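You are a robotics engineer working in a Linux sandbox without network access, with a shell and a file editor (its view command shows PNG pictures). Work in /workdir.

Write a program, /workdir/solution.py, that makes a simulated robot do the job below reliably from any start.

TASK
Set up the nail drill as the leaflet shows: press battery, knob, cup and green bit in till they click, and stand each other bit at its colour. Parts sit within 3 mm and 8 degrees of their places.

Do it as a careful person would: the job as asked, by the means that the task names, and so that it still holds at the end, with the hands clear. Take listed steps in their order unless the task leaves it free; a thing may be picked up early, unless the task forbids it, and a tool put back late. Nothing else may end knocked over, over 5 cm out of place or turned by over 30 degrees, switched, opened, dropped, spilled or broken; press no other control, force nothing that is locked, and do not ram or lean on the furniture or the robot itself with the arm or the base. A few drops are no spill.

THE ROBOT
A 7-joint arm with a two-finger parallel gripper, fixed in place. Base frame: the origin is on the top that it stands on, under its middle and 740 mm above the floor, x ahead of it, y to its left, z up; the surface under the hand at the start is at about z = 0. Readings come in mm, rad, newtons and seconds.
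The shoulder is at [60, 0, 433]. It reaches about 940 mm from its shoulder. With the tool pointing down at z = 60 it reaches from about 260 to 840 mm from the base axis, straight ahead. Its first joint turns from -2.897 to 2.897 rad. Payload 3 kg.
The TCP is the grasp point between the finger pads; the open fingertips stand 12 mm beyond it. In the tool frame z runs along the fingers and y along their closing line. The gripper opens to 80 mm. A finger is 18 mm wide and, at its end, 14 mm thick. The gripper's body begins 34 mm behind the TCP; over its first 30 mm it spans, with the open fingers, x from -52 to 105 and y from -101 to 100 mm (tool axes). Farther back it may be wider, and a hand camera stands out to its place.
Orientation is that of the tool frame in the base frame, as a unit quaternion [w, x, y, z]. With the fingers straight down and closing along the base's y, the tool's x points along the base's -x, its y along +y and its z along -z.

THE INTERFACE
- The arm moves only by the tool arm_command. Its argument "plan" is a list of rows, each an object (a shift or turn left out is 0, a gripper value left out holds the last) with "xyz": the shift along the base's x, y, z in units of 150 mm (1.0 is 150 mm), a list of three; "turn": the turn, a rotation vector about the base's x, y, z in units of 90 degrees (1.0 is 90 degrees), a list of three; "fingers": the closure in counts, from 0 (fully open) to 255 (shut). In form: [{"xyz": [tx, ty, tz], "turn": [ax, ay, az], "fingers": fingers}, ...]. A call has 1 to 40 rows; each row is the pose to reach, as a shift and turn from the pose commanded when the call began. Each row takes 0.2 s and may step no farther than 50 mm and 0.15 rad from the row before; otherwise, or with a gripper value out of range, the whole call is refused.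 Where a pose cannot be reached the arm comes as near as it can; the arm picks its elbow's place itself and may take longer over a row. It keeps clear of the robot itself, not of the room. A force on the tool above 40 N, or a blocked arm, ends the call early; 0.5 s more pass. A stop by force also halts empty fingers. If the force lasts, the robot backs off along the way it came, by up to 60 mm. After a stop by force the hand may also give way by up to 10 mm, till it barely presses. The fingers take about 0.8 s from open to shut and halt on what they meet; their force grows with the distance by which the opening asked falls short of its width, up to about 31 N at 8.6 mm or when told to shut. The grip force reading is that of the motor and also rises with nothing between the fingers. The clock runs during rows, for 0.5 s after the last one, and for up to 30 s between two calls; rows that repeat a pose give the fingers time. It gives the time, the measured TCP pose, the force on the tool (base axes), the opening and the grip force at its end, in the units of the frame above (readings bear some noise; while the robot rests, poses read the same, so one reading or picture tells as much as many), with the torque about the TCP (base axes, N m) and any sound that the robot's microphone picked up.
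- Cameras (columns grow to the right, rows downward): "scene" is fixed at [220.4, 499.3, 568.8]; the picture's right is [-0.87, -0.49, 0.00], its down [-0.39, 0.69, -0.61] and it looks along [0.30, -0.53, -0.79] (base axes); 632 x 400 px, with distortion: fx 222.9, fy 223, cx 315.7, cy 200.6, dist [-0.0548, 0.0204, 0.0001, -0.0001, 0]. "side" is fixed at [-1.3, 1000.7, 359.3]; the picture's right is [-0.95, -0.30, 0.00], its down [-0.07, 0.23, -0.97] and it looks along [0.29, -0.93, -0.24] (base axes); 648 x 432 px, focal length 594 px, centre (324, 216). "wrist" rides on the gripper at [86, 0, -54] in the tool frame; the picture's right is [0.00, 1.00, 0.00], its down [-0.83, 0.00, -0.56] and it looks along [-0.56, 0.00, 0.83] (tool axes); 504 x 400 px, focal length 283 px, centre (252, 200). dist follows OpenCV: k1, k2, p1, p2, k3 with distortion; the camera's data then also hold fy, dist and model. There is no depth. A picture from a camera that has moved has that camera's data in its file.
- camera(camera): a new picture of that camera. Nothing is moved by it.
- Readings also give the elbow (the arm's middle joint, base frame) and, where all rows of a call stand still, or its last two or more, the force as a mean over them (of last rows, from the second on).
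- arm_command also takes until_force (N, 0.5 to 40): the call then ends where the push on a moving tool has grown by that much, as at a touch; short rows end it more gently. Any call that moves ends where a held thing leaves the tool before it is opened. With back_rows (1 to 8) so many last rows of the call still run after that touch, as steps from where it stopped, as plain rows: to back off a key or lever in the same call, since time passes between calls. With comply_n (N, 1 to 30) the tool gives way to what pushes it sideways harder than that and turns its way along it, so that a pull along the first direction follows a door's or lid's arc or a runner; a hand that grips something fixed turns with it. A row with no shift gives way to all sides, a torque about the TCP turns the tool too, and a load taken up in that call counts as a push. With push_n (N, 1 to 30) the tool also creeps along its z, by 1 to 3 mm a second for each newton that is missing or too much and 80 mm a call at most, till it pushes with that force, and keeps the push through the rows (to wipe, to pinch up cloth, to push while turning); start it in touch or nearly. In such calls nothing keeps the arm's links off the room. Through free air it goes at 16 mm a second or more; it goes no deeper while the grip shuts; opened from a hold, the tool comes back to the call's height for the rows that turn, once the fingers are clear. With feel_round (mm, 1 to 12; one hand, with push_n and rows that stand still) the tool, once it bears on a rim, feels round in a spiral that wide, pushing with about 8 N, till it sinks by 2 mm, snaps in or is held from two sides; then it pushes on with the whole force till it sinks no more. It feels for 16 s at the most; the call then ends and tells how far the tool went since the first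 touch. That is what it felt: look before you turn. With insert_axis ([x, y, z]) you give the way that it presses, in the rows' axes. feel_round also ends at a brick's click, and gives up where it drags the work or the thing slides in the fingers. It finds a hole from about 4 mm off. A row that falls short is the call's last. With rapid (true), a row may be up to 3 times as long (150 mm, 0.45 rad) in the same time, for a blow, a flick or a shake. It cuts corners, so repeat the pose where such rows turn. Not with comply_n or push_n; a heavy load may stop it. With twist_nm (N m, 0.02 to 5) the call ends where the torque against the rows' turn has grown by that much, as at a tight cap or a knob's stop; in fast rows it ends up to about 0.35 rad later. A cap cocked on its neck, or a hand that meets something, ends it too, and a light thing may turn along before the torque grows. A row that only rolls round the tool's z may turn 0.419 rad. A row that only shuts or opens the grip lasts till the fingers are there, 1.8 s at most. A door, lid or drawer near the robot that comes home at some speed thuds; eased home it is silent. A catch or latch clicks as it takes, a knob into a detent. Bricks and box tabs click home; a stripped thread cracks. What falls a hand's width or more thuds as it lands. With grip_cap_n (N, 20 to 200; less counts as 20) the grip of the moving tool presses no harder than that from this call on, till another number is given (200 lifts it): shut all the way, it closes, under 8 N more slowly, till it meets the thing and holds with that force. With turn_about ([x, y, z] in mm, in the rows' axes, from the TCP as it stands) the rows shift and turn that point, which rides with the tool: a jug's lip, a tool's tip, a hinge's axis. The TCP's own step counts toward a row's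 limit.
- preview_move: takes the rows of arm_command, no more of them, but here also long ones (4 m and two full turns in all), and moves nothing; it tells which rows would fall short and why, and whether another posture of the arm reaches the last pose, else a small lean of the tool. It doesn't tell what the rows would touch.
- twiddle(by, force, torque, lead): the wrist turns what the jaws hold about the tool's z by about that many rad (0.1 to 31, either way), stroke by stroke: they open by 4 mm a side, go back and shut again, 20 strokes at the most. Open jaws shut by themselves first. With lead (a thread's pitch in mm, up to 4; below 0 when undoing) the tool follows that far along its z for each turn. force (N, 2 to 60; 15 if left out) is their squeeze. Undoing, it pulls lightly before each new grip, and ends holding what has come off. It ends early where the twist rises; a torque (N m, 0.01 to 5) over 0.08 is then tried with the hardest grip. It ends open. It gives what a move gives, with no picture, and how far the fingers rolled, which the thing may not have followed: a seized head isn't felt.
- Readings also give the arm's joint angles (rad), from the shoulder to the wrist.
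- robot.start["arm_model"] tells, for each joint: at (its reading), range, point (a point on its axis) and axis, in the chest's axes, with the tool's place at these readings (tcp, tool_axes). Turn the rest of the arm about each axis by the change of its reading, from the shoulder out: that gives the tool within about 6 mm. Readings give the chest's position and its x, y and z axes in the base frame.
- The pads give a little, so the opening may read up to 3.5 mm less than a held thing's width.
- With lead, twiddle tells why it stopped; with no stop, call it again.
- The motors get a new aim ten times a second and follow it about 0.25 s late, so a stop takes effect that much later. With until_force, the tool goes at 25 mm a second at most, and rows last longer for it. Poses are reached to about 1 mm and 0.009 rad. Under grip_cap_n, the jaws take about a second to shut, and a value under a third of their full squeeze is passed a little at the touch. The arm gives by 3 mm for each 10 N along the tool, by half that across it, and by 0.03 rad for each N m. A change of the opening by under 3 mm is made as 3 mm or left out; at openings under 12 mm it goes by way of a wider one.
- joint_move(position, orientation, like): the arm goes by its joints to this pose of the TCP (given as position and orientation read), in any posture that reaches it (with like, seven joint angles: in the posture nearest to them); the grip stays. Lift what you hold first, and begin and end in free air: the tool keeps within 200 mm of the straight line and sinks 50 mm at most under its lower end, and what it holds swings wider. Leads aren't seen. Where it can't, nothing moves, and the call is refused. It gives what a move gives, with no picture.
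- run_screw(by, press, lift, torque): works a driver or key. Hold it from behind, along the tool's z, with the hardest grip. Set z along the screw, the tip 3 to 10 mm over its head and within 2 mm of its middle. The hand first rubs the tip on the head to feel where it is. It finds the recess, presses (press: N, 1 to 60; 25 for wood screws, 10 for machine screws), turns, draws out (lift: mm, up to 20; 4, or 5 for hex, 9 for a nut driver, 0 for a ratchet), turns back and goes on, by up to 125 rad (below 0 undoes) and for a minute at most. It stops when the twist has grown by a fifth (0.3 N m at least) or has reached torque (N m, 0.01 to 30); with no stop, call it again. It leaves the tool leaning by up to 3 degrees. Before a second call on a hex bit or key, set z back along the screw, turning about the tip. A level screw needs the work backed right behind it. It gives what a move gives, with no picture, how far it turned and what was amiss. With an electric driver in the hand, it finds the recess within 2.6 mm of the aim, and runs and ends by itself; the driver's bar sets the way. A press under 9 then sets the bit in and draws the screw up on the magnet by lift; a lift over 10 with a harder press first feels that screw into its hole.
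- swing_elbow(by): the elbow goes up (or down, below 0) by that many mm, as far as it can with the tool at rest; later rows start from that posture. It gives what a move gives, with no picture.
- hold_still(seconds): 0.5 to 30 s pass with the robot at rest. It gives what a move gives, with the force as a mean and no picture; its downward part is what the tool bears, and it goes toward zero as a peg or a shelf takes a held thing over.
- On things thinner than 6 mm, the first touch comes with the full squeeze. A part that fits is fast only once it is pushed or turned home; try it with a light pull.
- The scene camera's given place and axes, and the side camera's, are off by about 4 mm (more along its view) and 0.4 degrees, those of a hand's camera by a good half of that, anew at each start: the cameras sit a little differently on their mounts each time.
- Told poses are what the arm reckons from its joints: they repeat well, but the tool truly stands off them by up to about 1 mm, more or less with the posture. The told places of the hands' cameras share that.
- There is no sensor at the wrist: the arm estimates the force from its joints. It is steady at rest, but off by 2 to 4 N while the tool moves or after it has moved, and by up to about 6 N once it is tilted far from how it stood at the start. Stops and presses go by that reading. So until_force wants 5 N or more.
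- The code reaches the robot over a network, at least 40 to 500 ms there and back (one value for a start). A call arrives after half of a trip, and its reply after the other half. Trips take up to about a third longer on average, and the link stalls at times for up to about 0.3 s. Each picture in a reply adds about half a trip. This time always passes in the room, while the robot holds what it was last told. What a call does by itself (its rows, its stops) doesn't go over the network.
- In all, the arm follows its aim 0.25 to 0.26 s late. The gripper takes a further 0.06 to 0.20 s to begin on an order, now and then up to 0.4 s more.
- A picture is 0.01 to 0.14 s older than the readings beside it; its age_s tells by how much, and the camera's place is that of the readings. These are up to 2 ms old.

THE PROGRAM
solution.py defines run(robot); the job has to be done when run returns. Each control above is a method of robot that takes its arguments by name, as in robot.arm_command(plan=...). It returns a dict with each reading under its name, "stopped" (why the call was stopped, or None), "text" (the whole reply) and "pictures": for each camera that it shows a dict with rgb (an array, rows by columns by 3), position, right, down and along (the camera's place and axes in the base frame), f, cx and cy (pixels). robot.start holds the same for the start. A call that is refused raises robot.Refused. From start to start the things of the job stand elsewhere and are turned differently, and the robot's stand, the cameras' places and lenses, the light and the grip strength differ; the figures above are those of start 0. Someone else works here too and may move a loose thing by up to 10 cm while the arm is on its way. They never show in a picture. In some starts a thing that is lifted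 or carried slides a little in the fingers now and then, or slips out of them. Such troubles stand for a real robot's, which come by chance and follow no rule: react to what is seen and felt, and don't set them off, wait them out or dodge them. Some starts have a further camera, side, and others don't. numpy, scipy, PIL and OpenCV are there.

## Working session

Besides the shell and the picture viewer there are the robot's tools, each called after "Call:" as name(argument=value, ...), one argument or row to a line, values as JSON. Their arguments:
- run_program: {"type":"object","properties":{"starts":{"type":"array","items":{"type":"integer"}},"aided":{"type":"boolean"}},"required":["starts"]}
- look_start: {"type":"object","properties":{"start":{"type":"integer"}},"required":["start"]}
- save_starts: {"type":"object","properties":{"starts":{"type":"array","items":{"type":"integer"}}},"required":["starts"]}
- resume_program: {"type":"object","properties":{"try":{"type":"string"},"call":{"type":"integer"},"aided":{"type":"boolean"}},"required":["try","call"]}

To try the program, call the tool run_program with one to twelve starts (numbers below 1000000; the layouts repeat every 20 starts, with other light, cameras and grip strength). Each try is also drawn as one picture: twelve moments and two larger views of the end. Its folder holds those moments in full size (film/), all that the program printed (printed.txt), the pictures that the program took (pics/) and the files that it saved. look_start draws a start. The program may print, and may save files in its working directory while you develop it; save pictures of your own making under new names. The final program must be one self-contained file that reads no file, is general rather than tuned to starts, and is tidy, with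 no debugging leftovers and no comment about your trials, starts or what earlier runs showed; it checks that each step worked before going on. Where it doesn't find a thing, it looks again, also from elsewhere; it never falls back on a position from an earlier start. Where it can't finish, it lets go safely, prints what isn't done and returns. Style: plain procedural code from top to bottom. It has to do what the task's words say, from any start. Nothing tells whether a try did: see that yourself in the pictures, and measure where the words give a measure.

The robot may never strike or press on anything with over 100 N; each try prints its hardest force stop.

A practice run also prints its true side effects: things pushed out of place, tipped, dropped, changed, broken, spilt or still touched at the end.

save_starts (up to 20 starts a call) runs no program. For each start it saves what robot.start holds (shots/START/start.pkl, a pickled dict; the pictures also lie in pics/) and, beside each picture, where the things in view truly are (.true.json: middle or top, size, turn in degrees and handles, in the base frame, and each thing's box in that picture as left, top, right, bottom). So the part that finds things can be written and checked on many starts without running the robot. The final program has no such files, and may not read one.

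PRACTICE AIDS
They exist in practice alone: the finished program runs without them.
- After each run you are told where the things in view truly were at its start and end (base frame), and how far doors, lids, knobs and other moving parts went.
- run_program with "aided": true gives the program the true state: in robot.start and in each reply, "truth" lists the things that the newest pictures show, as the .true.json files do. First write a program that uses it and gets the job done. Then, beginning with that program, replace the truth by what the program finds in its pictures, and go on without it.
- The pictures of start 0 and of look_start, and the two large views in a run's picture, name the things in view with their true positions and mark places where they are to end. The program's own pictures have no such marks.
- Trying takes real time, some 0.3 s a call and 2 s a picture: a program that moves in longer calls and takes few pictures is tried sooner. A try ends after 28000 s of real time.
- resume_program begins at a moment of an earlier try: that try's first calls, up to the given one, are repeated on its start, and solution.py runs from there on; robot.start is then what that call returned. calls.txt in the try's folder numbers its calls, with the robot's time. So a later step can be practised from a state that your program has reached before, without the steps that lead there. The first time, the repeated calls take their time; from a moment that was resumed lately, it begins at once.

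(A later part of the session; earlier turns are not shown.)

Call:
run_program(
  starts=[260,262,263,264,267,269,271,272,273,275,276,278],
  aided=true,
)

```text
start 260: the program ran to its end; ended at 1147 s after 703 calls; force stops 0; side effects: none; picture: runs/022_start260/film.png
truly, at the start (base frame, mm): nail drill dock middle [327.0, 165.0, 26.0], turned 162.0 degrees; drill handpiece middle [303.0, 368.0, 59.0], turned 82.0 degrees; polishing bit middle [310.0, -129.0, 28.0], turned 100.0 degrees; polishing bit middle [178.0, -70.0, 29.0], turned 100.0 degrees; polishing bit middle [334.0, -42.0, 29.0], turned 100.0 degrees; polishing bit middle [257.0, -56.0, 27.0], turned 100.0 degrees; drill battery pack middle [194.0, 454.0, 49.0], turned -78.0 degrees; speed knob middle [209.0, 377.0, 29.0], turned 82.0 degrees; handpiece cup middle [485.0, 463.0, 15.0], turned 63.0 degrees; polishing bit middle [226.0, -143.0, 30.0], turned 100.0 degrees; nail drill parts board middle [263.0, -95.0, 10.0], turned -80.0 degrees; nail drill leaflet middle [554.0, 199.0, 133.0], turned -90.0 degrees
truly, at the end (base frame, mm): nail drill dock middle [327.0, 165.0, 26.0], turned 162.0 degrees; drill handpiece middle [268.0, 162.0, 99.0], turned -172.0 degrees; polishing bit middle [384.0, 185.0, 45.0], turned 72.0 degrees; polishing bit middle [178.0, -70.0, 29.0], turned 100.0 degrees; polishing bit middle [323.0, 204.0, 46.0], turned 48.0 degrees; polishing bit middle [292.0, 214.0, 44.0], turned -156.0 degrees; drill battery pack middle [374.0, 127.0, 43.0], turned 161.0 degrees; speed knob middle [321.0, 146.0, 49.0], turned 142.0 degrees; handpiece cup middle [267.0, 161.0, 50.0], turned 96.0 degrees; polishing bit middle [268.0, 162.0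, 163.0], turned 171.0 degrees; nail drill leaflet middle [554.0, 199.0, 133.0], turned -90.0 degrees; nail drill parts board middle [264.0, -95.0, 10.0], turned -80.0 degrees
Trouble: the second board is not where it was.
Trouble: the second board is not where it was.
Trouble: the arm found no way.
Trouble: the arm found no way.
Trouble: the arm found no way.
Trouble: the arm found no way.
Trouble: the arm found no way.
Trouble: the arm found no way.
Trouble: the arm found no way.
Not done: blue
cpu 324 pictures 133

start 262: the program ran to its end; ended at 849 s after 468 calls; force stops 0; side effects: none; picture: runs/022_start262/film.png
truly, at the start (base frame, mm): nail drill dock middle [312.0, 194.0, 26.0], turned 147.0 degrees; drill handpiece middle [321.0, 390.0, 59.0], turned 87.0 degrees; polishing bit middle [314.0, -135.0, 28.0], turned 91.0 degrees; polishing bit middle [192.0, -57.0, 29.0], turned 91.0 degrees; polishing bit middle [351.0, -53.0, 29.0], turned 91.0 degrees; polishing bit middle [285.0, 23.0, 5.0], turned -87.0 degrees; drill battery pack middle [205.0, 467.0, 49.0], turned -73.0 degrees; speed knob middle [226.0, 390.0, 29.0], turned 87.0 degrees; handpiece cup middle [321.0, 465.0, 30.0], turned 87.0 degrees; polishing bit middle [229.0, -136.0, 30.0], turned 91.0 degrees; nail drill parts board middle [263.0, 428.0, 10.0], turned -93.0 degrees
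truly, at the end (base frame, mm): nail drill dock middle [312.0, 194.0, 26.0], turned 147.0 degrees; drill handpiece middle [253.0, 206.0, 99.0], turned -75.0 degrees; polishing bit middle [372.0, 198.0, 45.0], turned 24.0 degrees; polishing bit middle [345.0, 215.0, 46.0], turned 98.0 degrees; polishing bit middle [318.0, 233.0, 46.0], turned 175.0 degrees; polishing bit middle [290.0, 250.0, 44.0], turned -72.0 degrees; drill battery pack middle [347.0, 145.0, 44.0], turned 147.0 degrees; speed knob middle [301.0, 177.0, 49.0], turned -28.0 degrees; handpiece cup middle [253.0, 205.0, 50.0], turned 25.0 degrees; polishing bit middle [253.0, 206.0, 163.0], turned 157.0 degrees; nail drill leaflet middle [576.0, 179.0, 133.0], turned -90.0 degrees; nail drill parts board middle [273.0, -95.0, 10.0], turned -89.0 degrees
The nail drill is set up.
cpu 244 pictures 115

start 263: the program ran to its end; ended at 1061 s after 522 calls; force stops 0; side effects: none; picture: runs/022_start263/film.png
truly, at the start (base frame, mm): nail drill dock middle [335.0, 217.0, 26.0], turned 8.0 degrees; drill handpiece middle [331.0, 461.0, 59.0], turned 84.0 degrees; polishing bit middle [290.0, -12.0, 28.0], turned 90.0 degrees; polishing bit middle [170.0, 69.0, 29.0], turned 90.0 degrees; polishing bit middle [329.0, 69.0, 29.0], turned 90.0 degrees; polishing bit middle [250.0, 69.0, 27.0], turned 90.0 degrees; drill battery pack middle [220.0, 543.0, 49.0], turned -76.0 degrees; speed knob middle [236.0, 466.0, 29.0], turned 84.0 degrees; handpiece cup middle [415.0, 542.0, 21.0], turned 3.0 degrees; polishing bit middle [205.0, -11.0, 30.0], turned 90.0 degrees; nail drill parts board middle [275.0, 502.0, 10.0], turned -96.0 degrees
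truly, at the end (base frame, mm): nail drill dock middle [334.0, 216.0, 26.0], turned 8.0 degrees; drill handpiece middle [387.0, 245.0, 99.0], turned -116.0 degrees; polishing bit middle [292.0, 174.0, 45.0], turned -62.0 degrees; polishing bit middle [323.0, 178.0, 46.0], turned -111.0 degrees; polishing bit middle [355.0, 183.0, 46.0], turned -159.0 degrees; polishing bit middle [387.0, 187.0, 44.0], turned -58.0 degrees; drill battery pack middle [276.0, 231.0, 44.0], turned -172.0 degrees; speed knob middle [332.0, 236.0, 49.0], turned -28.0 degrees; handpiece cup middle [387.0, 246.0, 50.0], turned 75.0 degrees; polishing bit middle [387.0, 245.0, 163.0], turned 110.0 degrees; nail drill parts board middle [250.0, 29.0, 10.0], turned -90.0 degrees; nail drill leaflet middle [579.0, 242.0, 133.0], turned -89.0 degrees
Trouble: the knob is not where it was.
The nail drill is set up.
cpu 264 pictures 128

start 264: the program ran to its end; ended at 1179 s after 737 calls; force stops 0; side effects: none; picture: runs/022_start264/film.png
truly, at the start (base frame, mm): nail drill dock middle [336.0, 193.0, 26.0], turned -15.0 degrees; drill handpiece middle [310.0, 383.0, 59.0], turned 90.0 degrees; polishing bit middle [294.0, -126.0, 28.0], turned 90.0 degrees; polishing bit middle [173.0, -46.0, 29.0], turned 91.0 degrees; polishing bit middle [331.0, -45.0, 29.0], turned 91.0 degrees; polishing bit middle [253.0, -45.0, 27.0], turned 91.0 degrees; drill battery pack middle [190.0, 453.0, 49.0], turned -70.0 degrees; speed knob middle [215.0, 378.0, 29.0], turned 90.0 degrees; handpiece cup middle [430.0, 431.0, 15.0], turned 83.0 degrees; polishing bit middle [208.0, -126.0, 30.0], turned 91.0 degrees; nail drill leaflet middle [560.0, 172.0, 133.0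], turned -90.0 degrees; nail drill parts board middle [250.0, 418.0, 10.0], turned -90.0 degrees
truly, at the end (base frame, mm): nail drill dock middle [336.0, 193.0, 26.0], turned -15.0 degrees; drill handpiece middle [397.0, 200.0, 99.0], turned 178.0 degrees; polishing bit middle [281.0, 171.0, 45.0], turned -166.0 degrees; polishing bit middle [173.0, -46.0, 29.0], turned 91.0 degrees; polishing bit middle [342.0, 154.0, 46.0], turned -85.0 degrees; polishing bit middle [373.0, 146.0, 44.0], turned 17.0 degrees; drill battery pack middle [289.0, 229.0, 43.0], turned 164.0 degrees; speed knob middle [342.0, 212.0, 49.0], turned 177.0 degrees; handpiece cup middle [396.0, 200.0, 50.0], turned 118.0 degrees; polishing bit middle [397.0, 200.0, 163.0], turned 165.0 degrees; nail drill leaflet middle [560.0, 172.0, 133.0], turned -90.0 degrees; nail drill parts board middle [253.0, -85.0, 10.0], turned -89.0 degrees
Trouble: the battery slipped out of the fingers.
Trouble: the battery or its place was not found.
Trouble: the dock is not where it was.
Trouble: the knob is not where it was.
Trouble: the arm found no way.
Trouble: the arm found no way.
Trouble: the arm found no way.
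Trouble: the arm found no way.
Trouble: the arm found no way.
Trouble: the arm found no way.
Trouble: the arm found no way.
Not done: blue
cpu 380 pictures 152

start 267: the program ran to its end; ended at 1029 s after 553 calls; force stops 0; side effects: none; picture: runs/022_start267/film.png
truly, at the start (base frame, mm): nail drill dock middle [291.0, 168.0, 26.0], turned -69.0 degrees; drill handpiece middle [316.0, 388.0, 59.0], turned 101.0 degrees; polishing bit middle [313.0, -132.0, 28.0], turned 92.0 degrees; polishing bit middle [189.0, -56.0, 29.0], turned 92.0 degrees; polishing bit middle [348.0, -49.0, 29.0], turned 92.0 degrees; polishing bit middle [221.0, 21.0, 5.0], turned -120.0 degrees; drill battery pack middle [185.0, 435.0, 49.0], turned -59.0 degrees; speed knob middle [224.0, 366.0, 29.0], turned 101.0 degrees; handpiece cup middle [415.0, 456.0, 15.0], turned 96.0 degrees; polishing bit middle [228.0, -134.0, 30.0], turned 92.0 degrees; nail drill parts board middle [251.0, 412.0, 10.0], turned -79.0 degrees
truly, at the end (base frame, mm): nail drill dock middle [291.0, 167.0, 26.0], turned -69.0 degrees; drill handpiece middle [331.0, 123.0, 99.0], turned 60.0 degrees; polishing bit middle [240.0, 198.0, 45.0], turned 99.0 degrees; polishing bit middle [251.0, 169.0, 46.0], turned -145.0 degrees; polishing bit middle [263.0, 139.0, 46.0], turned -119.0 degrees; polishing bit middle [275.0, 110.0, 44.0], turned 21.0 degrees; drill battery pack middle [291.0, 227.0, 43.0], turned -68.0 degrees; speed knob middle [309.0, 175.0, 49.0], turned 27.0 degrees; handpiece cup middle [332.0, 123.0, 50.0], turned -45.0 degrees; polishing bit middle [331.0, 123.0, 163.0], turned -37.0 degrees; nail drill leaflet middle [565.0, 142.0, 133.0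], turned -89.0 degrees; nail drill parts board middle [271.0, -92.0, 10.0], turned -88.0 degrees
The nail drill is set up.
cpu 239 pictures 121

start 269: the program ran to its end; ended at 948 s after 522 calls; force stops 0; side effects: none; picture: runs/022_start269/film.png
truly, at the start (base frame, mm): nail drill dock middle [384.0, -48.0, 26.0], turned -52.0 degrees; drill handpiece middle [564.0, 120.0, 59.0], turned 54.0 degrees; polishing bit middle [190.0, -239.0, 28.0], turned 47.0 degrees; polishing bit middle [157.0, -98.0, 29.0], turned 47.0 degrees; polishing bit middle [274.0, -205.0, 29.0], turned 47.0 degrees; polishing bit middle [317.0, -120.0, 5.0], turned -102.0 degrees; drill battery pack middle [508.0, 247.0, 49.0], turned -106.0 degrees; speed knob middle [484.0, 172.0, 29.0], turned 54.0 degrees; handpiece cup middle [676.0, 110.0, 17.0], turned -110.0 degrees; polishing bit middle [128.0, -180.0, 30.0], turned 47.0 degrees; nail drill leaflet middle [646.0, -122.0, 133.0], turned -128.0 degrees; nail drill parts board middle [536.0, 183.0, 10.0], turned -126.0 degrees
truly, at the end (base frame, mm): nail drill dock middle [384.0, -48.0, 26.0], turned -53.0 degrees; drill handpiece middle [436.0, -79.0, 99.0], turned -82.0 degrees; polishing bit middle [326.0, -32.0, 45.0], turned 135.0 degrees; polishing bit middle [345.0, -58.0, 46.0], turned 148.0 degrees; polishing bit middle [365.0, -83.0, 46.0], turned -15.0 degrees; polishing bit middle [384.0, -108.0, 44.0], turned 176.0 degrees; drill battery pack middle [367.0, 10.0, 44.0], turned -52.0 degrees; speed knob middle [400.0, -36.0, 49.0], turned 82.0 degrees; handpiece cup middle [435.0, -79.0, 50.0], turned 39.0 degrees; polishing bit middle [436.0, -79.0, 163.0], turned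 160.0 degrees
The nail drill is set up.
cpu 281 pictures 122

start 271: the program ran to its end; ended at 873 s after 551 calls; force stops 0; side effects: none; picture: runs/022_start271/film.png
truly, at the start (base frame, mm): nail drill dock middle [414.0, -19.0, 26.0], turned -141.0 degrees; drill handpiece middle [577.0, 81.0, 59.0], turned 50.0 degrees; polishing bit middle [192.0, -224.0, 28.0], turned 41.0 degrees; polishing bit middle [173.0, -80.0, 29.0], turned 41.0 degrees; polishing bit middle [279.0, -199.0, 29.0], turned 41.0 degrees; polishing bit middle [288.0, -88.0, 5.0], turned -26.0 degrees; drill battery pack middle [530.0, 211.0, 49.0], turned -110.0 degrees; speed knob middle [501.0, 138.0, 29.0], turned 50.0 degrees; handpiece cup middle [621.0, 141.0, 30.0], turned 50.0 degrees; polishing bit middle [136.0, -160.0, 30.0], turned 41.0 degrees; nail drill parts board middle [553.0, 146.0, 10.0], turned -130.0 degrees
truly, at the end (base frame, mm): nail drill dock middle [414.0, -20.0, 26.0], turned -141.0 degrees; drill handpiece middle [384.0, -72.0, 99.0], turned 33.0 degrees; polishing bit middle [428.0, 39.0, 45.0], turned 118.0 degrees; polishing bit middle [403.0, 19.0, 46.0], turned 60.0 degrees; polishing bit middle [379.0, -1.0, 46.0], turned 20.0 degrees; polishing bit middle [354.0, -22.0, 44.0], turned -49.0 degrees; drill battery pack middle [471.0, -2.0, 44.0], turned -141.0 degrees; speed knob middle [426.0, -35.0, 49.0], turned 5.0 degrees; handpiece cup middle [384.0, -72.0, 50.0], turned -129.0 degrees; polishing bit middle [384.0, -72.0, 163.0], turned 117.0 degrees
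Trouble: the arm found no way.
The nail drill is set up.
cpu 252 pictures 122

start 272: the program ran to its end; ended at 1251 s after 696 calls; force stops 0; side effects: none; picture: runs/022_start272/film.png
truly, at the start (base frame, mm): nail drill dock middle [430.0, -20.0, 26.0], turned 109.0 degrees; drill handpiece middle [590.0, 104.0, 59.0], turned 44.0 degrees; polishing bit middle [252.0, -218.0, 28.0], turned 42.0 degrees; polishing bit middle [232.0, -75.0, 29.0], turned 42.0 degrees; polishing bit middle [338.0, -193.0, 29.0], turned 42.0 degrees; polishing bit middle [285.0, -134.0, 27.0], turned 42.0 degrees; drill battery pack middle [558.0, 239.0, 49.0], turned -116.0 degrees; speed knob middle [521.0, 169.0, 29.0], turned 44.0 degrees; handpiece cup middle [660.0, 65.0, 20.0], turned -21.0 degrees; polishing bit middle [196.0, -154.0, 30.0], turned 42.0 degrees; nail drill leaflet middle [533.0, -252.0, 133.0], turned -136.0 degrees; nail drill parts board middle [256.0, -161.0, 10.0], turned -138.0 degrees; nail drill parts board middle [574.0, 172.0, 10.0], turned -136.0 degrees
truly, at the end (base frame, mm): nail drill dock middle [431.0, -20.0, 26.0], turned 109.0 degrees; drill handpiece middle [392.0, 26.0, 99.0], turned 40.0 degrees; polishing bit middle [481.0, -53.0, 45.0], turned -74.0 degrees; polishing bit middle [469.0, -23.0, 46.0], turned 46.0 degrees; polishing bit middle [460.0, 7.0, 46.0], turned 63.0 degrees; polishing bit middle [449.0, 37.0, 44.0], turned -18.0 degrees; drill battery pack middle [428.0, -80.0, 44.0], turned -71.0 degrees; speed knob middle [412.0, -26.0, 49.0], turned 63.0 degrees; handpiece cup middle [391.0, 26.0, 50.0], turned 86.0 degrees; polishing bit middle [392.0, 26.0, 163.0], turned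 99.0 degrees
Trouble: the handpiece is not where it was.
Trouble: the handpiece is not where it was.
Trouble: the yellow did not find its way in.
Trouble: the yellow did not go in.
The nail drill is set up.
cpu 342 pictures 160

start 273: the program ran to its end; ended at 1044 s after 604 calls; force stops 0; side effects: none; picture: runs/022_start273/film.png
truly, at the start (base frame, mm): nail drill dock middle [302.0, 126.0, 26.0], turned -113.0 degrees; drill handpiece middle [308.0, 312.0, 59.0], turned 84.0 degrees; polishing bit middle [312.0, -179.0, 28.0], turned 88.0 degrees; polishing bit middle [353.0, -99.0, 29.0], turned 88.0 degrees; polishing bit middle [257.0, -18.0, 5.0], turned 69.0 degrees; drill battery pack middle [196.0, 394.0, 49.0], turned -76.0 degrees; speed knob middle [213.0, 316.0, 29.0], turned 84.0 degrees; handpiece cup middle [423.0, 375.0, 15.0], turned -83.0 degrees; polishing bit middle [226.0, -175.0, 30.0], turned 88.0 degrees; nail drill leaflet middle [531.0, 13.0, 133.0], turned -92.0 degrees; nail drill parts board middle [273.0, -136.0, 10.0], turned -92.0 degrees
truly, at the end (base frame, mm): nail drill dock middle [302.0, 126.0, 26.0], turned -113.0 degrees; drill handpiece middle [300.0, 66.0, 99.0], turned 167.0 degrees; polishing bit middle [288.0, 184.0, 45.0], turned -63.0 degrees; polishing bit middle [275.0, 155.0, 46.0], turned 111.0 degrees; polishing bit middle [263.0, 126.0, 46.0], turned 180.0 degrees; polishing bit middle [250.0, 96.0, 44.0], turned -31.0 degrees; drill battery pack middle [344.0, 169.0, 44.0], turned -113.0 degrees; speed knob middle [320.0, 118.0, 49.0], turned -24.0 degrees; handpiece cup middle [300.0, 66.0, 50.0], turned -46.0 degrees; polishing bit middle [300.0, 66.0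, 163.0], turned 145.0 degrees; nail drill leaflet middle [531.0, 13.0, 133.0], turned -92.0 degrees
The nail drill is set up.
cpu 320 pictures 129

start 275: the program ran to its end; ended at 1545 s after 845 calls; force stops 1, the hardest at 40 N; side effects: none; picture: runs/022_start275/film.png
truly, at the start (base frame, mm): nail drill dock middle [316.0, 149.0, 26.0], turned 9.0 degrees; drill handpiece middle [315.0, 324.0, 59.0], turned 100.0 degrees; polishing bit middle [302.0, -140.0, 28.0], turned 86.0 degrees; polishing bit middle [199.0, -55.0, 30.0], turned -9.0 degrees; polishing bit middle [347.0, -62.0, 29.0], turned 86.0 degrees; polishing bit middle [268.0, -57.0, 27.0], turned 86.0 degrees; drill battery pack middle [184.0, 372.0, 49.0], turned -60.0 degrees; speed knob middle [222.0, 302.0, 29.0], turned 100.0 degrees; handpiece cup middle [423.0, 388.0, 15.0], turned -114.0 degrees; polishing bit middle [217.0, -133.0, 30.0], turned 86.0 degrees; nail drill leaflet middle [562.0, 51.0, 133.0], turned -91.0 degrees; nail drill parts board middle [249.0, 348.0, 10.0], turned -80.0 degrees
truly, at the end (base frame, mm): nail drill dock middle [316.0, 148.0, 26.0], turned 9.0 degrees; drill handpiece middle [369.0, 163.0, 105.0], turned 100.0 degrees; polishing bit middle [361.0, -166.0, 28.0], turned 40.0 degrees; polishing bit middle [248.0, -86.0, 24.0], turned 0.0 degrees; polishing bit middle [338.0, 116.0, 46.0], turned -106.0 degrees; polishing bit middle [369.0, 120.0, 44.0], turned 37.0 degrees; drill battery pack middle [258.0, 162.0, 44.0], turned -171.0 degrees; speed knob middle [313.0, 168.0, 49.0], turned -127.0 degrees; handpiece cup middle [368.0, 175.0, 57.0], turned 63.0 degrees; polishing bit middle [369.0, 147.0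, 166.0], turned -178.0 degrees; nail drill leaflet middle [562.0, 51.0, 133.0], turned -91.0 degrees; nail drill parts board middle [322.0, -124.0, 10.0], turned -90.0 degrees
Trouble: the dock is not where it was.
Trouble: the hand was held up on its way.
Trouble: the blue slipped out of the fingers.
Trouble: the red is not where it was.
Trouble: the yellow is not where it was.
Trouble: the yellow slipped out of the fingers.
Trouble: the blue is not where it was.
Trouble: the yellow is not where it was.
Trouble: the hand was held up on its way.
Trouble: the hand was held up on its way.
Trouble: the blue slipped out of the fingers.
Trouble: the handpiece is not where it was.
Trouble: the handpiece or its place was not found.
Trouble: the handpiece or its place was not found.
Trouble: the handpiece or its place was not found.
Trouble: the handpiece or its place was not found.
Trouble: the handpiece or its place was not found.
Trouble: the handpiece or its place was not found.
Trouble: the handpiece or its place was not found.
Not done: handpiece, blue, yellow
cpu 488 pictures 256

start 276: the program ran to its end; ended at 807 s after 551 calls; force stops 0; side effects: none; picture: runs/022_start276/film.png
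truly, at the start (base frame, mm): nail drill dock middle [265.0, 104.0, 26.0], turned 163.0 degrees; drill handpiece middle [282.0, 276.0, 59.0], turned 83.0 degrees; polishing bit middle [247.0, -227.0, 28.0], turned 88.0 degrees; polishing bit middle [129.0, -143.0, 29.0], turned 88.0 degrees; polishing bit middle [288.0, -147.0, 29.0], turned 88.0 degrees; polishing bit middle [195.0, -68.0, 5.0], turned 115.0 degrees; drill battery pack middle [172.0, 360.0, 49.0], turned -77.0 degrees; speed knob middle [187.0, 283.0, 29.0], turned 83.0 degrees; handpiece cup middle [286.0, 351.0, 30.0], turned 83.0 degrees; polishing bit middle [162.0, -224.0, 30.0], turned 88.0 degrees; nail drill leaflet middle [512.0, 87.0, 133.0], turned -86.0 degrees; nail drill parts board middle [227.0, 318.0, 10.0], turned -97.0 degrees
truly, at the end (base frame, mm): nail drill dock middle [264.0, 104.0, 26.0], turned 163.0 degrees; drill handpiece middle [205.0, 99.0, 99.0], turned 29.0 degrees; polishing bit middle [247.0, -227.0, 28.0], turned 88.0 degrees; polishing bit middle [128.0, -143.0, 29.0], turned 88.0 degrees; polishing bit middle [287.0, -147.0, 29.0], turned 88.0 degrees; polishing bit middle [489.0, -387.0, 5.0], turned -158.0 degrees; drill battery pack middle [312.0, 67.0, 44.0], turned 163.0 degrees; speed knob middle [259.0, 85.0, 49.0], turned 67.0 degrees; handpiece cup middle [204.0, 99.0, 50.0], turned -143.0 degrees; polishing bit middle [160.0, -224.0, 30.0], turned 82.0 degrees; nail drill leaflet middle [512.0, 87.0, 133.0], turned -86.0 degrees
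Trouble: the arm found no way.
Trouble: the arm found no way.
Trouble: the arm found no way.
Trouble: the arm found no way.
Trouble: the arm found no way.
Trouble: the arm found no way.
Trouble: the arm found no way.
Not done: green, black, red, blue, yellow
cpu 263 pictures 92

start 278: the program ran to its end; ended at 1420 s after 701 calls; force stops 0; side effects: none; picture: runs/022_start278/film.png
truly, at the start (base frame, mm): nail drill dock middle [291.0, 259.0, 26.0], turned -96.0 degrees; drill handpiece middle [318.0, 443.0, 59.0], turned 72.0 degrees; polishing bit middle [294.0, -34.0, 28.0], turned 94.0 degrees; polishing bit middle [206.0, 125.0, 7.0], turned -90.0 degrees; polishing bit middle [326.0, 50.0, 29.0], turned 95.0 degrees; polishing bit middle [274.0, 113.0, 5.0], turned 114.0 degrees; drill battery pack middle [225.0, 547.0, 49.0], turned -88.0 degrees; speed knob middle [226.0, 468.0, 29.0], turned 72.0 degrees; handpiece cup middle [336.0, 516.0, 30.0], turned 72.0 degrees; polishing bit middle [208.0, -39.0, 30.0], turned 95.0 degrees; nail drill parts board middle [272.0, 495.0, 10.0], turned -108.0 degrees
truly, at the end (base frame, mm): nail drill dock middle [210.0, 269.0, 26.0], turned -98.0 degrees; drill handpiece middle [224.0, 211.0, 99.0], turned 17.0 degrees; polishing bit middle [182.0, 322.0, 45.0], turned 9.0 degrees; polishing bit middle [177.0, 291.0, 46.0], turned 28.0 degrees; polishing bit middle [172.0, 258.0, 46.0], turned 150.0 degrees; polishing bit middle [168.0, 227.0, 44.0], turned -20.0 degrees; drill battery pack middle [240.0, 322.0, 44.0], turned -98.0 degrees; speed knob middle [230.0, 267.0, 49.0], turned 176.0 degrees; handpiece cup middle [224.0, 211.0, 50.0], turned -104.0 degrees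; polishing bit middle [224.0, 211.0, 163.0], turned -21.0 degrees; nail drill leaflet middle [530.0, 210.0, 133.0], turned -90.0 degrees; nail drill parts board middle [250.0, 3.0, 10.0], turned -85.0 degrees
Trouble: the dock is not where it was.
Trouble: the arm found no way.
Trouble: the leaflet is not where it was.
Trouble: the leaflet is not where it was.
Trouble: the leaflet is not where it was.
The nail drill is set up.
cpu 430 pictures 154
```

```bash
cd /workdir && ls && ls dev src && wc -l src/*.py && cat dev/build.sh dev/brief.sh dev/lg.sh
```

```text
__pycache__
dev
out
pics
runs
shots
solution.py
src
start0
dev:
ba0.py
ba1.py
base.py
brief.sh
build.sh
col.py
kin.py
lg.sh
lib.py
mont.py
pk.py
resume.sh
sub.py
t1.py
t10.py
t11.py
t12.py
t13.py
t14.py
t15.py
t16.py
t17.py
t18.py
t19.py
t2.py
t20.py
t3.py
t4.py
t5.py
t6.py
t7.py
t8.py
t9.py
v.py
x_collect.py
x_common.py
x_debug.py
x_mech.py
x_probe.py
x_prof.py
x_survey.py
x_test.py

src:
a_head.py
b_arm.py
c_parts.py
d_move.py
e_see.py
f_find.py
g_look.py
h_plan.py
i_job.py
   72 src/a_head.py
  168 src/b_arm.py
  113 src/c_parts.py
  143 src/d_move.py
  224 src/e_see.py
  196 src/f_find.py
  210 src/g_look.py
  212 src/h_plan.py
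  289 src/i_job.py
 1627 total
#!/bin/bash
cd /workdir
if [ "$1" = final ]; then cat src/*.py > solution.py; else cat src/*.py dev/x_debug.py > solution.py; fi
python -m py_compile solution.py && wc -l solution.py
#!/bin/bash
for s in "$@"; do echo "== $s"; /workdir/dev/lg.sh $s | grep "RAISED\|SHORT\|SLID\|drag\|put_down\|press\|push_in .* False\|(False\|stopped: [^N]\|heard: [^s]" | cut -c1-170; done
#!/bin/bash
# lg.sh START [from-pattern]
d=$(ls -d /workdir/runs/*_start$1 | tail -1)
sed -e 's/stopped: stopped in row \([0-9]*\): the force on the tool changed by as much as was asked; the commanded pose now lies on the row.s line, as far along as the tool got/TOUCH r\1/' -e 's/ heard: None//' -e 's/arm_command //' -e 's/ cpu[0-3] / /' -e 's/  */ /g' -e 's/\[ /[/g' $d/log.txt | grep -v "plan_pick .* True$" | uniq | awk "/${2:-.}/{f=1} f" | cut -c1-190
```

```bash
cd /workdir && cat src/a_head.py src/b_arm.py src/c_parts.py src/d_move.py
```

```text
"""Set up the nail drill: battery, knob, cup, handpiece, green bit, then the other bits.

Lengths are in mm. A pose is a pair (position, rotation matrix) in the base frame.
"""
import cv2
import numpy as np
from scipy.spatial import ConvexHull
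from scipy.spatial.transform import Rotation

X, Y, Z = np.eye(3)

# What the program knows at the moment: the robot, its last readings and the things found.
state = {}
things = {}
dice = np.random.default_rng(0)


class Failed(Exception):
    """A step did not work."""


# ---------------------------------------------------------------- geometry

def unit(v):
    v = np.asarray(v, float)
    return v / (np.linalg.norm(v, axis=-1, keepdims=True) + 1e-12)


def turn(vector):
    return Rotation.from_rotvec(vector).as_matrix()


def turn_between(start, end):
    return Rotation.from_matrix(end @ start.T).as_rotvec()


def heading(angle):
    return np.stack([np.cos(angle), np.sin(angle), 0 * angle], -1)


def frame(z, x=X):
    """The rotation with this z axis whose x axis is nearest to x."""
    z = unit(z)
    if abs(unit(x) @ z) > 0.9999:
        x = np.roll(z, 1)
    x = unit(x - z * (x @ z))
    return np.stack([x, np.cross(z, x), z], 1)


def angle_between(a, b):
    return np.degrees(np.arccos(np.clip(unit(a) @ unit(b), -1, 1)))


def compose(a, b):
    return a[0] + a[1] @ b[0], a[1] @ b[1]


def inverse(pose):
    return -pose[1].T @ pose[0], pose[1].T


def apply(pose, points):
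    return np.asarray(points, float) @ pose[1].T + pose[0]


def shifted(pose, shift):
    return pose[0] + shift, pose[1]


def grid(*axes):
    return np.stack(np.meshgrid(*axes, indexing='ij'), -1).reshape(-1, len(axes))


# ---------------------------------------------------------------- the arm and its room

SHOULDER = np.array([60.0, 0, 433])
JOINT_AXES = (2, 1, 2, 1, 2, 1, 2)
JOINT_STEPS = np.array([[0, 0, 0], [0, 0, 0], [0, 0, 316], [82.5, 0, 0], [-82.5, 0, 384],
                        [0, 0, 0], [-88, 0, 207]])
JOINT_LOW = np.array([-2.86, -1.72, -2.86, 0.11, -2.86, -0.57, -3.64])
JOINT_HIGH = np.array([2.86, 1.72, 2.86, 3.03, 2.86, 3.12, 2.07])
# Balls (x, y, z, radius) that cover the links, in the frame of the joint that carries them.
LINK_BALLS = {
    2: [(0, 0, -80, 65), (82, 45, 0, 65)],
    3: [(0, -45, 0, 65), (-80, 0, 90, 65)],
    4: [(0, 0, -220, 65), (0, 50, -165, 52), (0, 80, -115, 42), (0, 85, -65, 45), (0, 65, 0, 62)],
    5: [(0, 0, 0, 56), (-45, 0, 0, 56), (-88, 0, -40, 52), (-88, 0, 5, 52), (-88, 0, 45, 50)]}
CAMERA = (np.array([86.0, 0, -54]), frame([-0.5614, 0, 0.8275], Y))
TIP = 12.0


def block(pose, size, rounded=False):
    """An obstacle: a box, or a cylinder along its z."""
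    return pose[0], pose[1], np.asarray(size, float) / 2, rounded


def upright(x, y, z, yaw=0.0):
    return np.array([x, y, z], float), turn(Z * yaw)


TABLE = block(upright(0, 0, -500), (4000, 4000, 1000))
LOW_AIR = block(upright(0, 0, -440), (4000, 4000, 1000))
# The robot's plate and its pole, then its pedestal and its fixed links.
STAND = [block(upright(-25, 42, 85), (346, 346, 30)), block(upright(-165, 165, 600), (90, 90, 1000), True),
         block(upright(0, 0, 35), (280, 280, 70), True), block(upright(0, 0, 160), (200, 190, 120)),
         block(upright(60, 0, 300), (160, 160, 400), True), block(upright(60, 0, 433), (250, 250, 130), True)]


def shell(low, high, step):
    """Points on the faces of a box."""
    points = grid(*[np.linspace(a, b, int(np.ceil((b - a) / step)) + 1) for a, b in zip(low, high)])
    return points[((points == low) | (points == high)).any(1)]


FINGER_POINTS = np.vstack([shell((-9, 0, -5), (9, 14, TIP), 6)] + [grid([-10, 0, 10], [y - 10, y], [z])
                                                                   for y, z in ((18, -11), (23, -17), (27, -23), (27, -29))])
BODY_POINTS = np.vstack([
    shell((-20, -100, -70), (20, 100, -34), 15), shell((-31, -103, -128), (31, 103, -85), 30),
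    shell((-52, -17, -80), (-28, 17, -46), 18), grid([-50, -25], [-90, -60], [-135, -105]),
    np.linspace((35, 0, -82), (80, 0, -60), 5), apply(CAMERA, shell((-17, -11, -26), (17, 11, 0), 14))])


def finger_points(opening):
    finger = FINGER_POINTS + Y * opening / 2
    return np.vstack([finger, finger * (1, -1, 1)])


def distance_to(obstacle, points):
    centre, rotation, half, rounded = obstacle
    local = abs((points - centre) @ rotation)
    if rounded:
        local, half = np.stack([np.hypot(local[..., 0], local[..., 1]), local[..., 2]], -1), half[1:]
    local = local - half
    return np.sqrt((np.maximum(local, 0) ** 2).sum(-1)) + np.minimum(local.max(-1), 0)


def clearance(points, margins, obstacles):
    """For each set of points (sets by points by 3), the least spare distance to the obstacles, 40 at most."""
    spare = np.full(len(points), 40.0)
    middle = (points.max(1) + points.min(1)) / 2
    reach = np.linalg.norm(points.max(1) - middle, axis=1) + np.max(margins) + 40
    for obstacle in obstacles:
        near = np.flatnonzero((spare > -3) & (distance_to(obstacle, middle) < reach))
        if len(near):
            spare[near] = np.minimum(spare[near], (distance_to(obstacle, points[near]) - margins).min(1))
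    return spare


def spin(axis, angles):
    """Rotations about the y (1) or z (2) axis."""
    i, j = (axis + 1) % 3, (axis + 2) % 3
    rotation = np.zeros(np.shape(angles) + (3, 3))
    rotation[..., axis, axis] = 1
    rotation[..., i, i] = rotation[..., j, j] = np.cos(angles)
    rotation[..., j, i] = np.sin(angles)
    rotation[..., i, j] = -np.sin(angles)
    return rotation


def link_frames(joints):
    """The frames of the seven joints for many postures; the last one is the tool's."""
    position, rotation, frames = np.tile(SHOULDER, (len(joints), 1)), np.eye(3), []
    for k in range(7):
        position = position + rotation @ JOINT_STEPS[k]
        rotation = rotation @ spin(JOINT_AXES[k], joints[:, k])
        frames.append((position, rotation))
    return frames


def carried(frames, points):
    return frames[0][:, None] + np.asarray(points, float) @ frames[1].transpose(0, 2, 1)


def hand_clearance(poses, opening, obstacles):
    return np.minimum(clearance(carried(poses, finger_points(opening)), 0.8, obstacles),
                      clearance(carried(poses, BODY_POINTS), 4, obstacles))


def arm_clearance(joints, obstacles):
    frames = link_frames(joints)
    obstacles = [each for each in obstacles if not any(each is own for own in STAND[2:])]
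    spare = np.full(len(joints), 40.0)
    for link, balls in LINK_BALLS.items():
        balls = np.array(balls, float)
        spare = np.minimum(spare, clearance(carried(frames[link], balls[:, :3]), balls[:, 3] + 8, obstacles))
    return spare


def postures(pose, rolls=np.arange(-3.6, 2.05, 0.04)):
    """All postures that reach a pose, for these angles of the last joint."""
    hand = pose[1] @ spin(2, -rolls)
    span = pose[0] - hand @ JOINT_STEPS[6] - SHOULDER
    upper, lower = np.hypot(82.5, 316), np.hypot(82.5, 384)
    with np.errstate(invalid='ignore'):
        elbow = np.arccos(((span ** 2).sum(1) - upper ** 2 - lower ** 2) / (2 * upper * lower))
        elbow += np.arctan2(82.5, 316) + np.arctan2(82.5, 384)
        forearm = spin(1, -elbow) @ np.array([82.5, 0, 316]) + JOINT_STEPS[4]
        seen = np.einsum('nij,ni->nj', hand, span)
        spread = np.arccos(forearm[:, 2] / np.hypot(seen[:, 0], seen[:, 2]))
    found = []
    for side in (1, -1):
        wrist = (np.arctan2(-seen[:, 0], seen[:, 2]) + side * spread + 1) % (2 * np.pi) - 1
        local = np.einsum('nij,nj->ni', spin(1, wrist), seen) * np.sign(forearm[:, :1])
        twist = np.arctan2(-local[:, 1], local[:, 0])
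        top = hand @ spin(1, -wrist) @ spin(2, -twist) @ spin(1, -elbow)
        for lean in (1, -1):
            found.append(np.stack([np.arctan2(lean * top[:, 1, 2], lean * top[:, 0, 2]),
                                   lean * np.arccos(np.clip(top[:, 2, 2], -1, 1)),
                                   np.arctan2(lean * top[:, 2, 1], -lean * top[:, 2, 0]),
                                   elbow, twist, wrist, rolls], 1))
    found = np.vstack(found)
    return found[((found > JOINT_LOW) & (found < JOINT_HIGH)).all(1)]


def limit_room(joints):
    return np.minimum(joints - JOINT_LOW, JOINT_HIGH - joints).min(-1)


def strain(joints):
    """How awkward postures are: near the joints' limits, or with the arm twisted."""
    room = np.minimum(joints - JOINT_LOW, JOINT_HIGH - joints)
    return ((np.maximum(0.3 - room, 0) / 0.15) ** 2).sum(-1) + 0.5 * joints[..., 2] ** 2 + 0.15 * joints[..., 4] ** 2


def follow(joints, pose):
    """The posture that the arm comes to on a straight way to a pose, or None where it cannot."""
    joints = np.array(joints, float)
    for _ in range(40):
        frames = link_frames(joints[None])
        position, rotation = frames[6][0][0], frames[6][1][0]
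        error = np.r_[(pose[0] - position) / 300, turn_between(rotation, pose[1])]
        if np.linalg.norm(error) < 1e-3:
            return joints
        axes = np.array([r[0][:, k] for (_, r), k in zip(frames, JOINT_AXES)])
        arms = position - np.array([p[0] for p, _ in frames])
        room = np.clip(np.minimum(joints - JOINT_LOW, JOINT_HIGH - joints) / 0.2, 0.02, 1)
        jacobian = np.hstack([np.cross(axes, arms) / 300, axes]).T * room
        step = room * (jacobian.T @ np.linalg.solve(jacobian @ jacobian.T + 1e-5 * np.eye(6), error))
        joints = np.clip(joints + step * min(1, 0.15 / abs(step).max()), JOINT_LOW + 0.01, JOINT_HIGH - 0.01)
    return None


# ---------------------------------------------------------------- the things and their shapes

def piece(colour, points):
    """A convex piece of a thing: its colour, its corners, the planes that bound it and a ball that holds it."""
    hull = ConvexHull(points)
    middle = (hull.min_bound + hull.max_bound) / 2
    return dict(colour=colour, corners=hull.points[hull.vertices], planes=np.unique(hull.equations.round(4), axis=0),
                middle=middle, radius=np.linalg.norm(hull.points - middle, axis=1).max())


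def lathe(colour, *outline, at=(0, 0)):
    """A round piece from its outline of (z, radius) pairs."""
    circle = heading(np.linspace(0, 2 * np.pi, 32, endpoint=False))
    return piece(colour, np.vstack([circle * radius + (*at, z) for z, radius in outline]))


def slab(colour, length, width, low, high, corner, at=(0, 0)):
    """A box with rounded upright edges."""
    arcs = heading(np.linspace(0, 2 * np.pi, 24, endpoint=False) + np.pi / 24)
    rim = arcs * corner + np.sign(arcs) * (length / 2 - corner, width / 2 - corner, 0)
    return piece(colour, np.vstack([rim + (*at, low), rim + (*at, high)]))


def bit(colour, *head):
    return [lathe(colour, *head), lathe('metal', (0, 1.1), (0.6, 1.55), (26, 1.55))]


RINGS = {'yellow': (-48, -36), 'blue': (-16, -36), 'red': (16, -36), 'black': (48, -36)}
BITS = ('green', *RINGS)
BOARDS = ('first board', 'second board')
LEAFLET_UP = np.array([0.5, 0, 0.866])
BOARD = [slab('wood', 170, 240, -20, 0, 5)]

# The first piece of a part is the one it is known by. A part's origin is at the end that goes in, its z runs
# to the other end. The origin of the dock and of a board is in its top, the leaflet's in its lower edge.
SHAPES = {
    'dock': [slab('white', 170, 110, -38, -0.2, 12.5), lathe('pink', (0, 15.5), (0.1, 15.5), at=(56, 22))]
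    + [lathe(colour, (0, 8.85), (0.1, 8.85), at=at) for colour, at in RINGS.items()],
    'leaflet': [piece('white', grid([0, 3], [-210, 210], [0, 305]) @ np.array([X, Y, LEAFLET_UP]))],
    'first board': BOARD,
    'second board': BOARD,
    'battery': [slab('black', 34.6, 20.6, 0.3, 57.4, 1)]
    + [piece('pink', grid([-16, 16], [10.3 * side, 10.4 * side], [48.5, 54.5])) for side in (1, -1)],
    'knob': [lathe('grey', (18.1, 13.2), (18.2, 13.2)), lathe('metal', (15.7, 14.9), (18.1, 13.2)),
             lathe('metal', (0, 14.9), (15.7, 14.9))],
    'cup': [lathe('pink', (12.3, 14.8), (43.8, 14.8)), lathe('pink', (0, 4.2), (1, 5), (12.3, 5)),
            lathe('hollow', (43.8, 10.5), (43.9, 10.5))],
    'handpiece': [lathe('orange', (0, 9), (1, 10), (61.4, 10)), lathe('black', (61.4, 10), (68, 8.5)),
                  lathe('black', (68, 8.5), (93.3, 7.5)), lathe('metal', (93.3, 7.5), (109.7, 5.8))],
    'green': bit('green', (26, 4.9), (38, 4.9), (44, 3.7), (49, 1.2)),
    'black': bit('black', (26, 2.7), (30, 5.6), (35, 6.4), (41, 5.1), (44, 2)),
    'red': bit('red', (26, 3.45), (43.5, 5.2), (47, 2.9)),
    'blue': bit('blue', (26, 6), (30, 6), (48, 2.5)),
    'yellow': bit('yellow', (26, 4.95), (45.6, 4.95))}

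# In the leaflet's order. grip: the height on the part to hold it at; seat: where its origin belongs on the dock
# (on the handpiece, for the green bit); depth: how far it goes in there; sunk: how far it goes into a board;
# play: how far beside its way in it may come down and still find it.
PARTS = {
    'battery': dict(grip=48, seat=(-56, 22, -26), depth=26, sunk=0, play=1.5, clicks=True),
    'knob': dict(grip=11, seat=(0, 20, 0), depth=11, sunk=0, play=1.2, clicks=True),
    'cup': dict(grip=33, seat=(56, 22, -12), depth=12, sunk=12, play=1.5, clicks=True),
    'handpiece': dict(grip=80, seat=(56, 22, 4), depth=28, sunk=16, play=1.5, clicks=False),
    'green': dict(grip=36, seat=(0, 0, 94), depth=16, sunk=15, play=1.2, clicks=True),
    'black': dict(grip=35.5, seat=(*RINGS['black'], -18), depth=18, sunk=15, play=2, clicks=False),
    'red': dict(grip=41, seat=(*RINGS['red'], -18), depth=18, sunk=15, play=2, clicks=False),
    'blue': dict(grip=33, seat=(*RINGS['blue'], -18), depth=18, sunk=15, play=2, clicks=False),
    'yellow': dict(grip=37, seat=(*RINGS['yellow'], -18), depth=18, sunk=15, play=2, clicks=False)}


def corners_of(name):
    return np.vstack([each['corners'] for each in SHAPES[name]])


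def size_of(name):
    return np.ptp(corners_of(name), axis=0)


def middle_of(name, pose):
    corners = corners_of(name)
    return apply(pose, (corners.min(0) + corners.max(0)) / 2)


def base_of(name):
    return 'handpiece' if name == 'green' else 'dock'


def seat_of(name):
    return compose(things[base_of(name)], upright(*PARTS[name]['seat']))


def blocks_of(name, pose):
    """The obstacles that a thing makes."""
    if name == 'leaflet':
        return [block(compose(pose, (LEAFLET_UP * 152 + (87, 0, -50), frame(LEAFLET_UP))), (204, 424, 310))]
    blocks = []
    for each in SHAPES[name]:
        size = np.ptp(each['corners'], axis=0)
        if size.min() > 1:
            rounded = name in PARTS and name != 'battery'
            blocks.append(block((apply(pose, each['middle']), pose[1]), np.maximum(size, (5, 5, 0)), rounded))
    if name == 'dock':
        blocks.append(block(compose(pose, upright(0, 20, 5.5)), (6, 6, 11), True))
    return blocks


def obstacles(*but):
    """All that the hand has to keep clear of."""
    poses = [*things.items(), *((name, seat_of(name)) for name in state['doubted'] if base_of(name) in things)]
    blocks = [each for name, pose in poses if name not in but for each in blocks_of(name, pose)]
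    return [TABLE] + STAND + state['walls'] + blocks


# ---------------------------------------------------------------- moving

def tool():
    w, x, y, z = state['reading']['orientation']
    return np.array(state['reading']['position'], float), Rotation.from_quat([x, y, z, w]).as_matrix()


def joints():
    return np.array(state['reading']['joint angles'], float)


def gap():
    return state['reading']['finger_gap']


def tool_at(posture):
    position, rotation = link_frames(posture[None])[6]
    return position[0], rotation[0]


def note(reply, aim):
    """Keeps a move's readings and the pose that the arm is now told to hold; true if the move ran to its end."""
    state['reading'] = reply
    state['heard'] += str(reply.get('heard') or '')
    state['aim'] = tool() if reply['stopped'] else aim
    if state['held'] and gap() < 2:
        name, state['held'], state['lost'] = state['held'], None, True
        raise Failed(f'the {name} slipped out of the fingers')
    return not reply['stopped']


def glide(pose, step=10.0, **options):
    """Moves the tool straight to a pose, by this many mm a row."""
    position, rotation = state['aim']
    shift, twist = pose[0] - position, turn_between(rotation, pose[1])
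    count = min(int(max(np.linalg.norm(shift) / step, np.linalg.norm(twist) / 0.1)) + 1, 40)
    rows = [{'xyz': (shift * share / 150).tolist(), 'turn': (twist * share / (np.pi / 2)).tolist()}
            for share in np.linspace(0, 1, count + 1)[1:]]
    return note(state['robot'].arm_command(plan=rows, **options), pose)


def feel_to(pose, step=5.0, force=8):
    """Moves the tool straight to a pose, with care; it has to arrive."""
    glide(pose, step, until_force=force)
    if np.linalg.norm(tool()[0] - pose[0]) > 2.5:
        raise Failed('the hand was held up on its way')


def backed(pose, distance):
    return shifted(pose, -pose[1][:, 2] * distance)


def set_fingers(opening):
    closure = int(np.clip(255 * (1 - opening / 80), 0, 255))
    note(state['robot'].arm_command(plan=[{'fingers': closure}] * 3), state['aim'])


def spare_room(postures_, blocks):
    """For each posture, how far the arm, the hand and what it holds stay from the obstacles."""
    poses = link_frames(postures_)[6]
    spare = np.minimum(hand_clearance(poses, gap(), blocks), arm_clearance(postures_, blocks))
    if state['held']:
        half = size_of(state['held']) * (0.5, 0.5, 1)
        points = apply(state['hold'], shell(-half * (1, 1, 0), half, 12))
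        spare = np.minimum(spare, clearance(carried(poses, points), 0, blocks))
    return spare


def easy_postures(pose):
    """The postures for a pose that keep well off the joints' limits."""
    found = postures(pose)
    return found[limit_room(found) > 0.1]


def between(start, end, step):
    return np.linspace(start, end, int(abs(end - start).max() / step) + 2)[1:]


def is_clear(start, end, room):
    """Whether the straight way by the joints stays high and off all things, but near the ends of the whole journey."""
    blocks, margin, ends = room
    path = between(start, end, 0.03)
    tips = link_frames(path)[6][0]
    needed, lowest = margin, 110
    for tip, spare in ends:
        needed = np.minimum(needed, spare - 2 + margin / 200 * np.linalg.norm(tips - tip, axis=1))
        lowest = np.minimum(lowest, tip[2] - 5 + np.linalg.norm((tips - tip)[:, :2], axis=1))
    return (tips[:, 2] > lowest).all() and all((spare_room(path[k::4], blocks) > needed[k::4]).all()
                                               for k in range(min(4, len(path))))


def climb(posture, room):
    """Postures that lead up from one by short clear steps, each to where there is most room."""
    found = [posture]
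    for count in range(12):
        steps = found[-1] + dice.normal(0, 0.04 + 0.015 * count, (150, 7))
        steps = np.clip(steps, JOINT_LOW + 0.06, JOINT_HIGH - 0.06)
        heights = np.minimum(link_frames(steps)[6][0][:, 2], 380)
        ranks = np.argsort(3 * strain(steps) - 2 * spare_room(steps, room[0]) - heights)
        found.append(next((step for step in steps[ranks[:12]] if is_clear(found[-1], step, room)), found[-1]))
    return found


def find_way(start, goal, margin):
    """Postures between which the arm goes straight from one posture to another; None if it finds no way."""
    blocks, ends = obstacles(), np.array([start, goal])
    room = blocks, margin, list(zip(link_frames(ends)[6][0], spare_room(ends, blocks)))
    if is_clear(start, goal, room):
        return [start, goal]
    up, down = climb(start, room), climb(goal, room)[::-1]
    for spread in np.linspace(0, 1, 80):
        middle = (up[-1] + down[0]) / 2
        middle += (np.array([middle[0] + middle[2], -0.3, 0, 2.5, 0, 1, middle[6]]) - middle) * dice.uniform(0, spread)
        middle = np.clip(middle + dice.normal(0, 0.3 * spread, 7), JOINT_LOW + 0.1, JOINT_HIGH - 0.1)
        if is_clear(up[-1], middle, room) and is_clear(middle, down[0], room):
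            way, rest = [start], up[1:] + [middle] + down
            while rest:
                last = next((k for k in range(len(rest) - 1, 0, -1) if is_clear(way[-1], rest[k], room)), 0)
                way, rest = way + [rest[last]], rest[last + 1:]
            return way
    return None


def travel(goal):
    """Takes the arm to a posture by a clear way; false if it finds none."""
    for margin in (20, 20, 12, 8):
        way = find_way(joints(), goal, margin)
        if way and all(swing(posture) for a, b in zip(way, way[1:]) for posture in between(a, b, 1.5)):
            return True
    return False


def swing(posture, halvings=3):
    """Moves straight by the joints; a move that is refused is made in halves."""
    pose = tool_at(posture)
    x, y, z, w = Rotation.from_matrix(pose[1]).as_quat()
    try:
        reply = state['robot'].joint_move(position=pose[0].tolist(), orientation=[w, x, y, z], like=posture.tolist())
    except state['robot'].Refused:
        return halvings > 0 and swing((joints() + posture) / 2, halvings - 1) and swing(posture, halvings - 1)
    return note(reply, pose)
```

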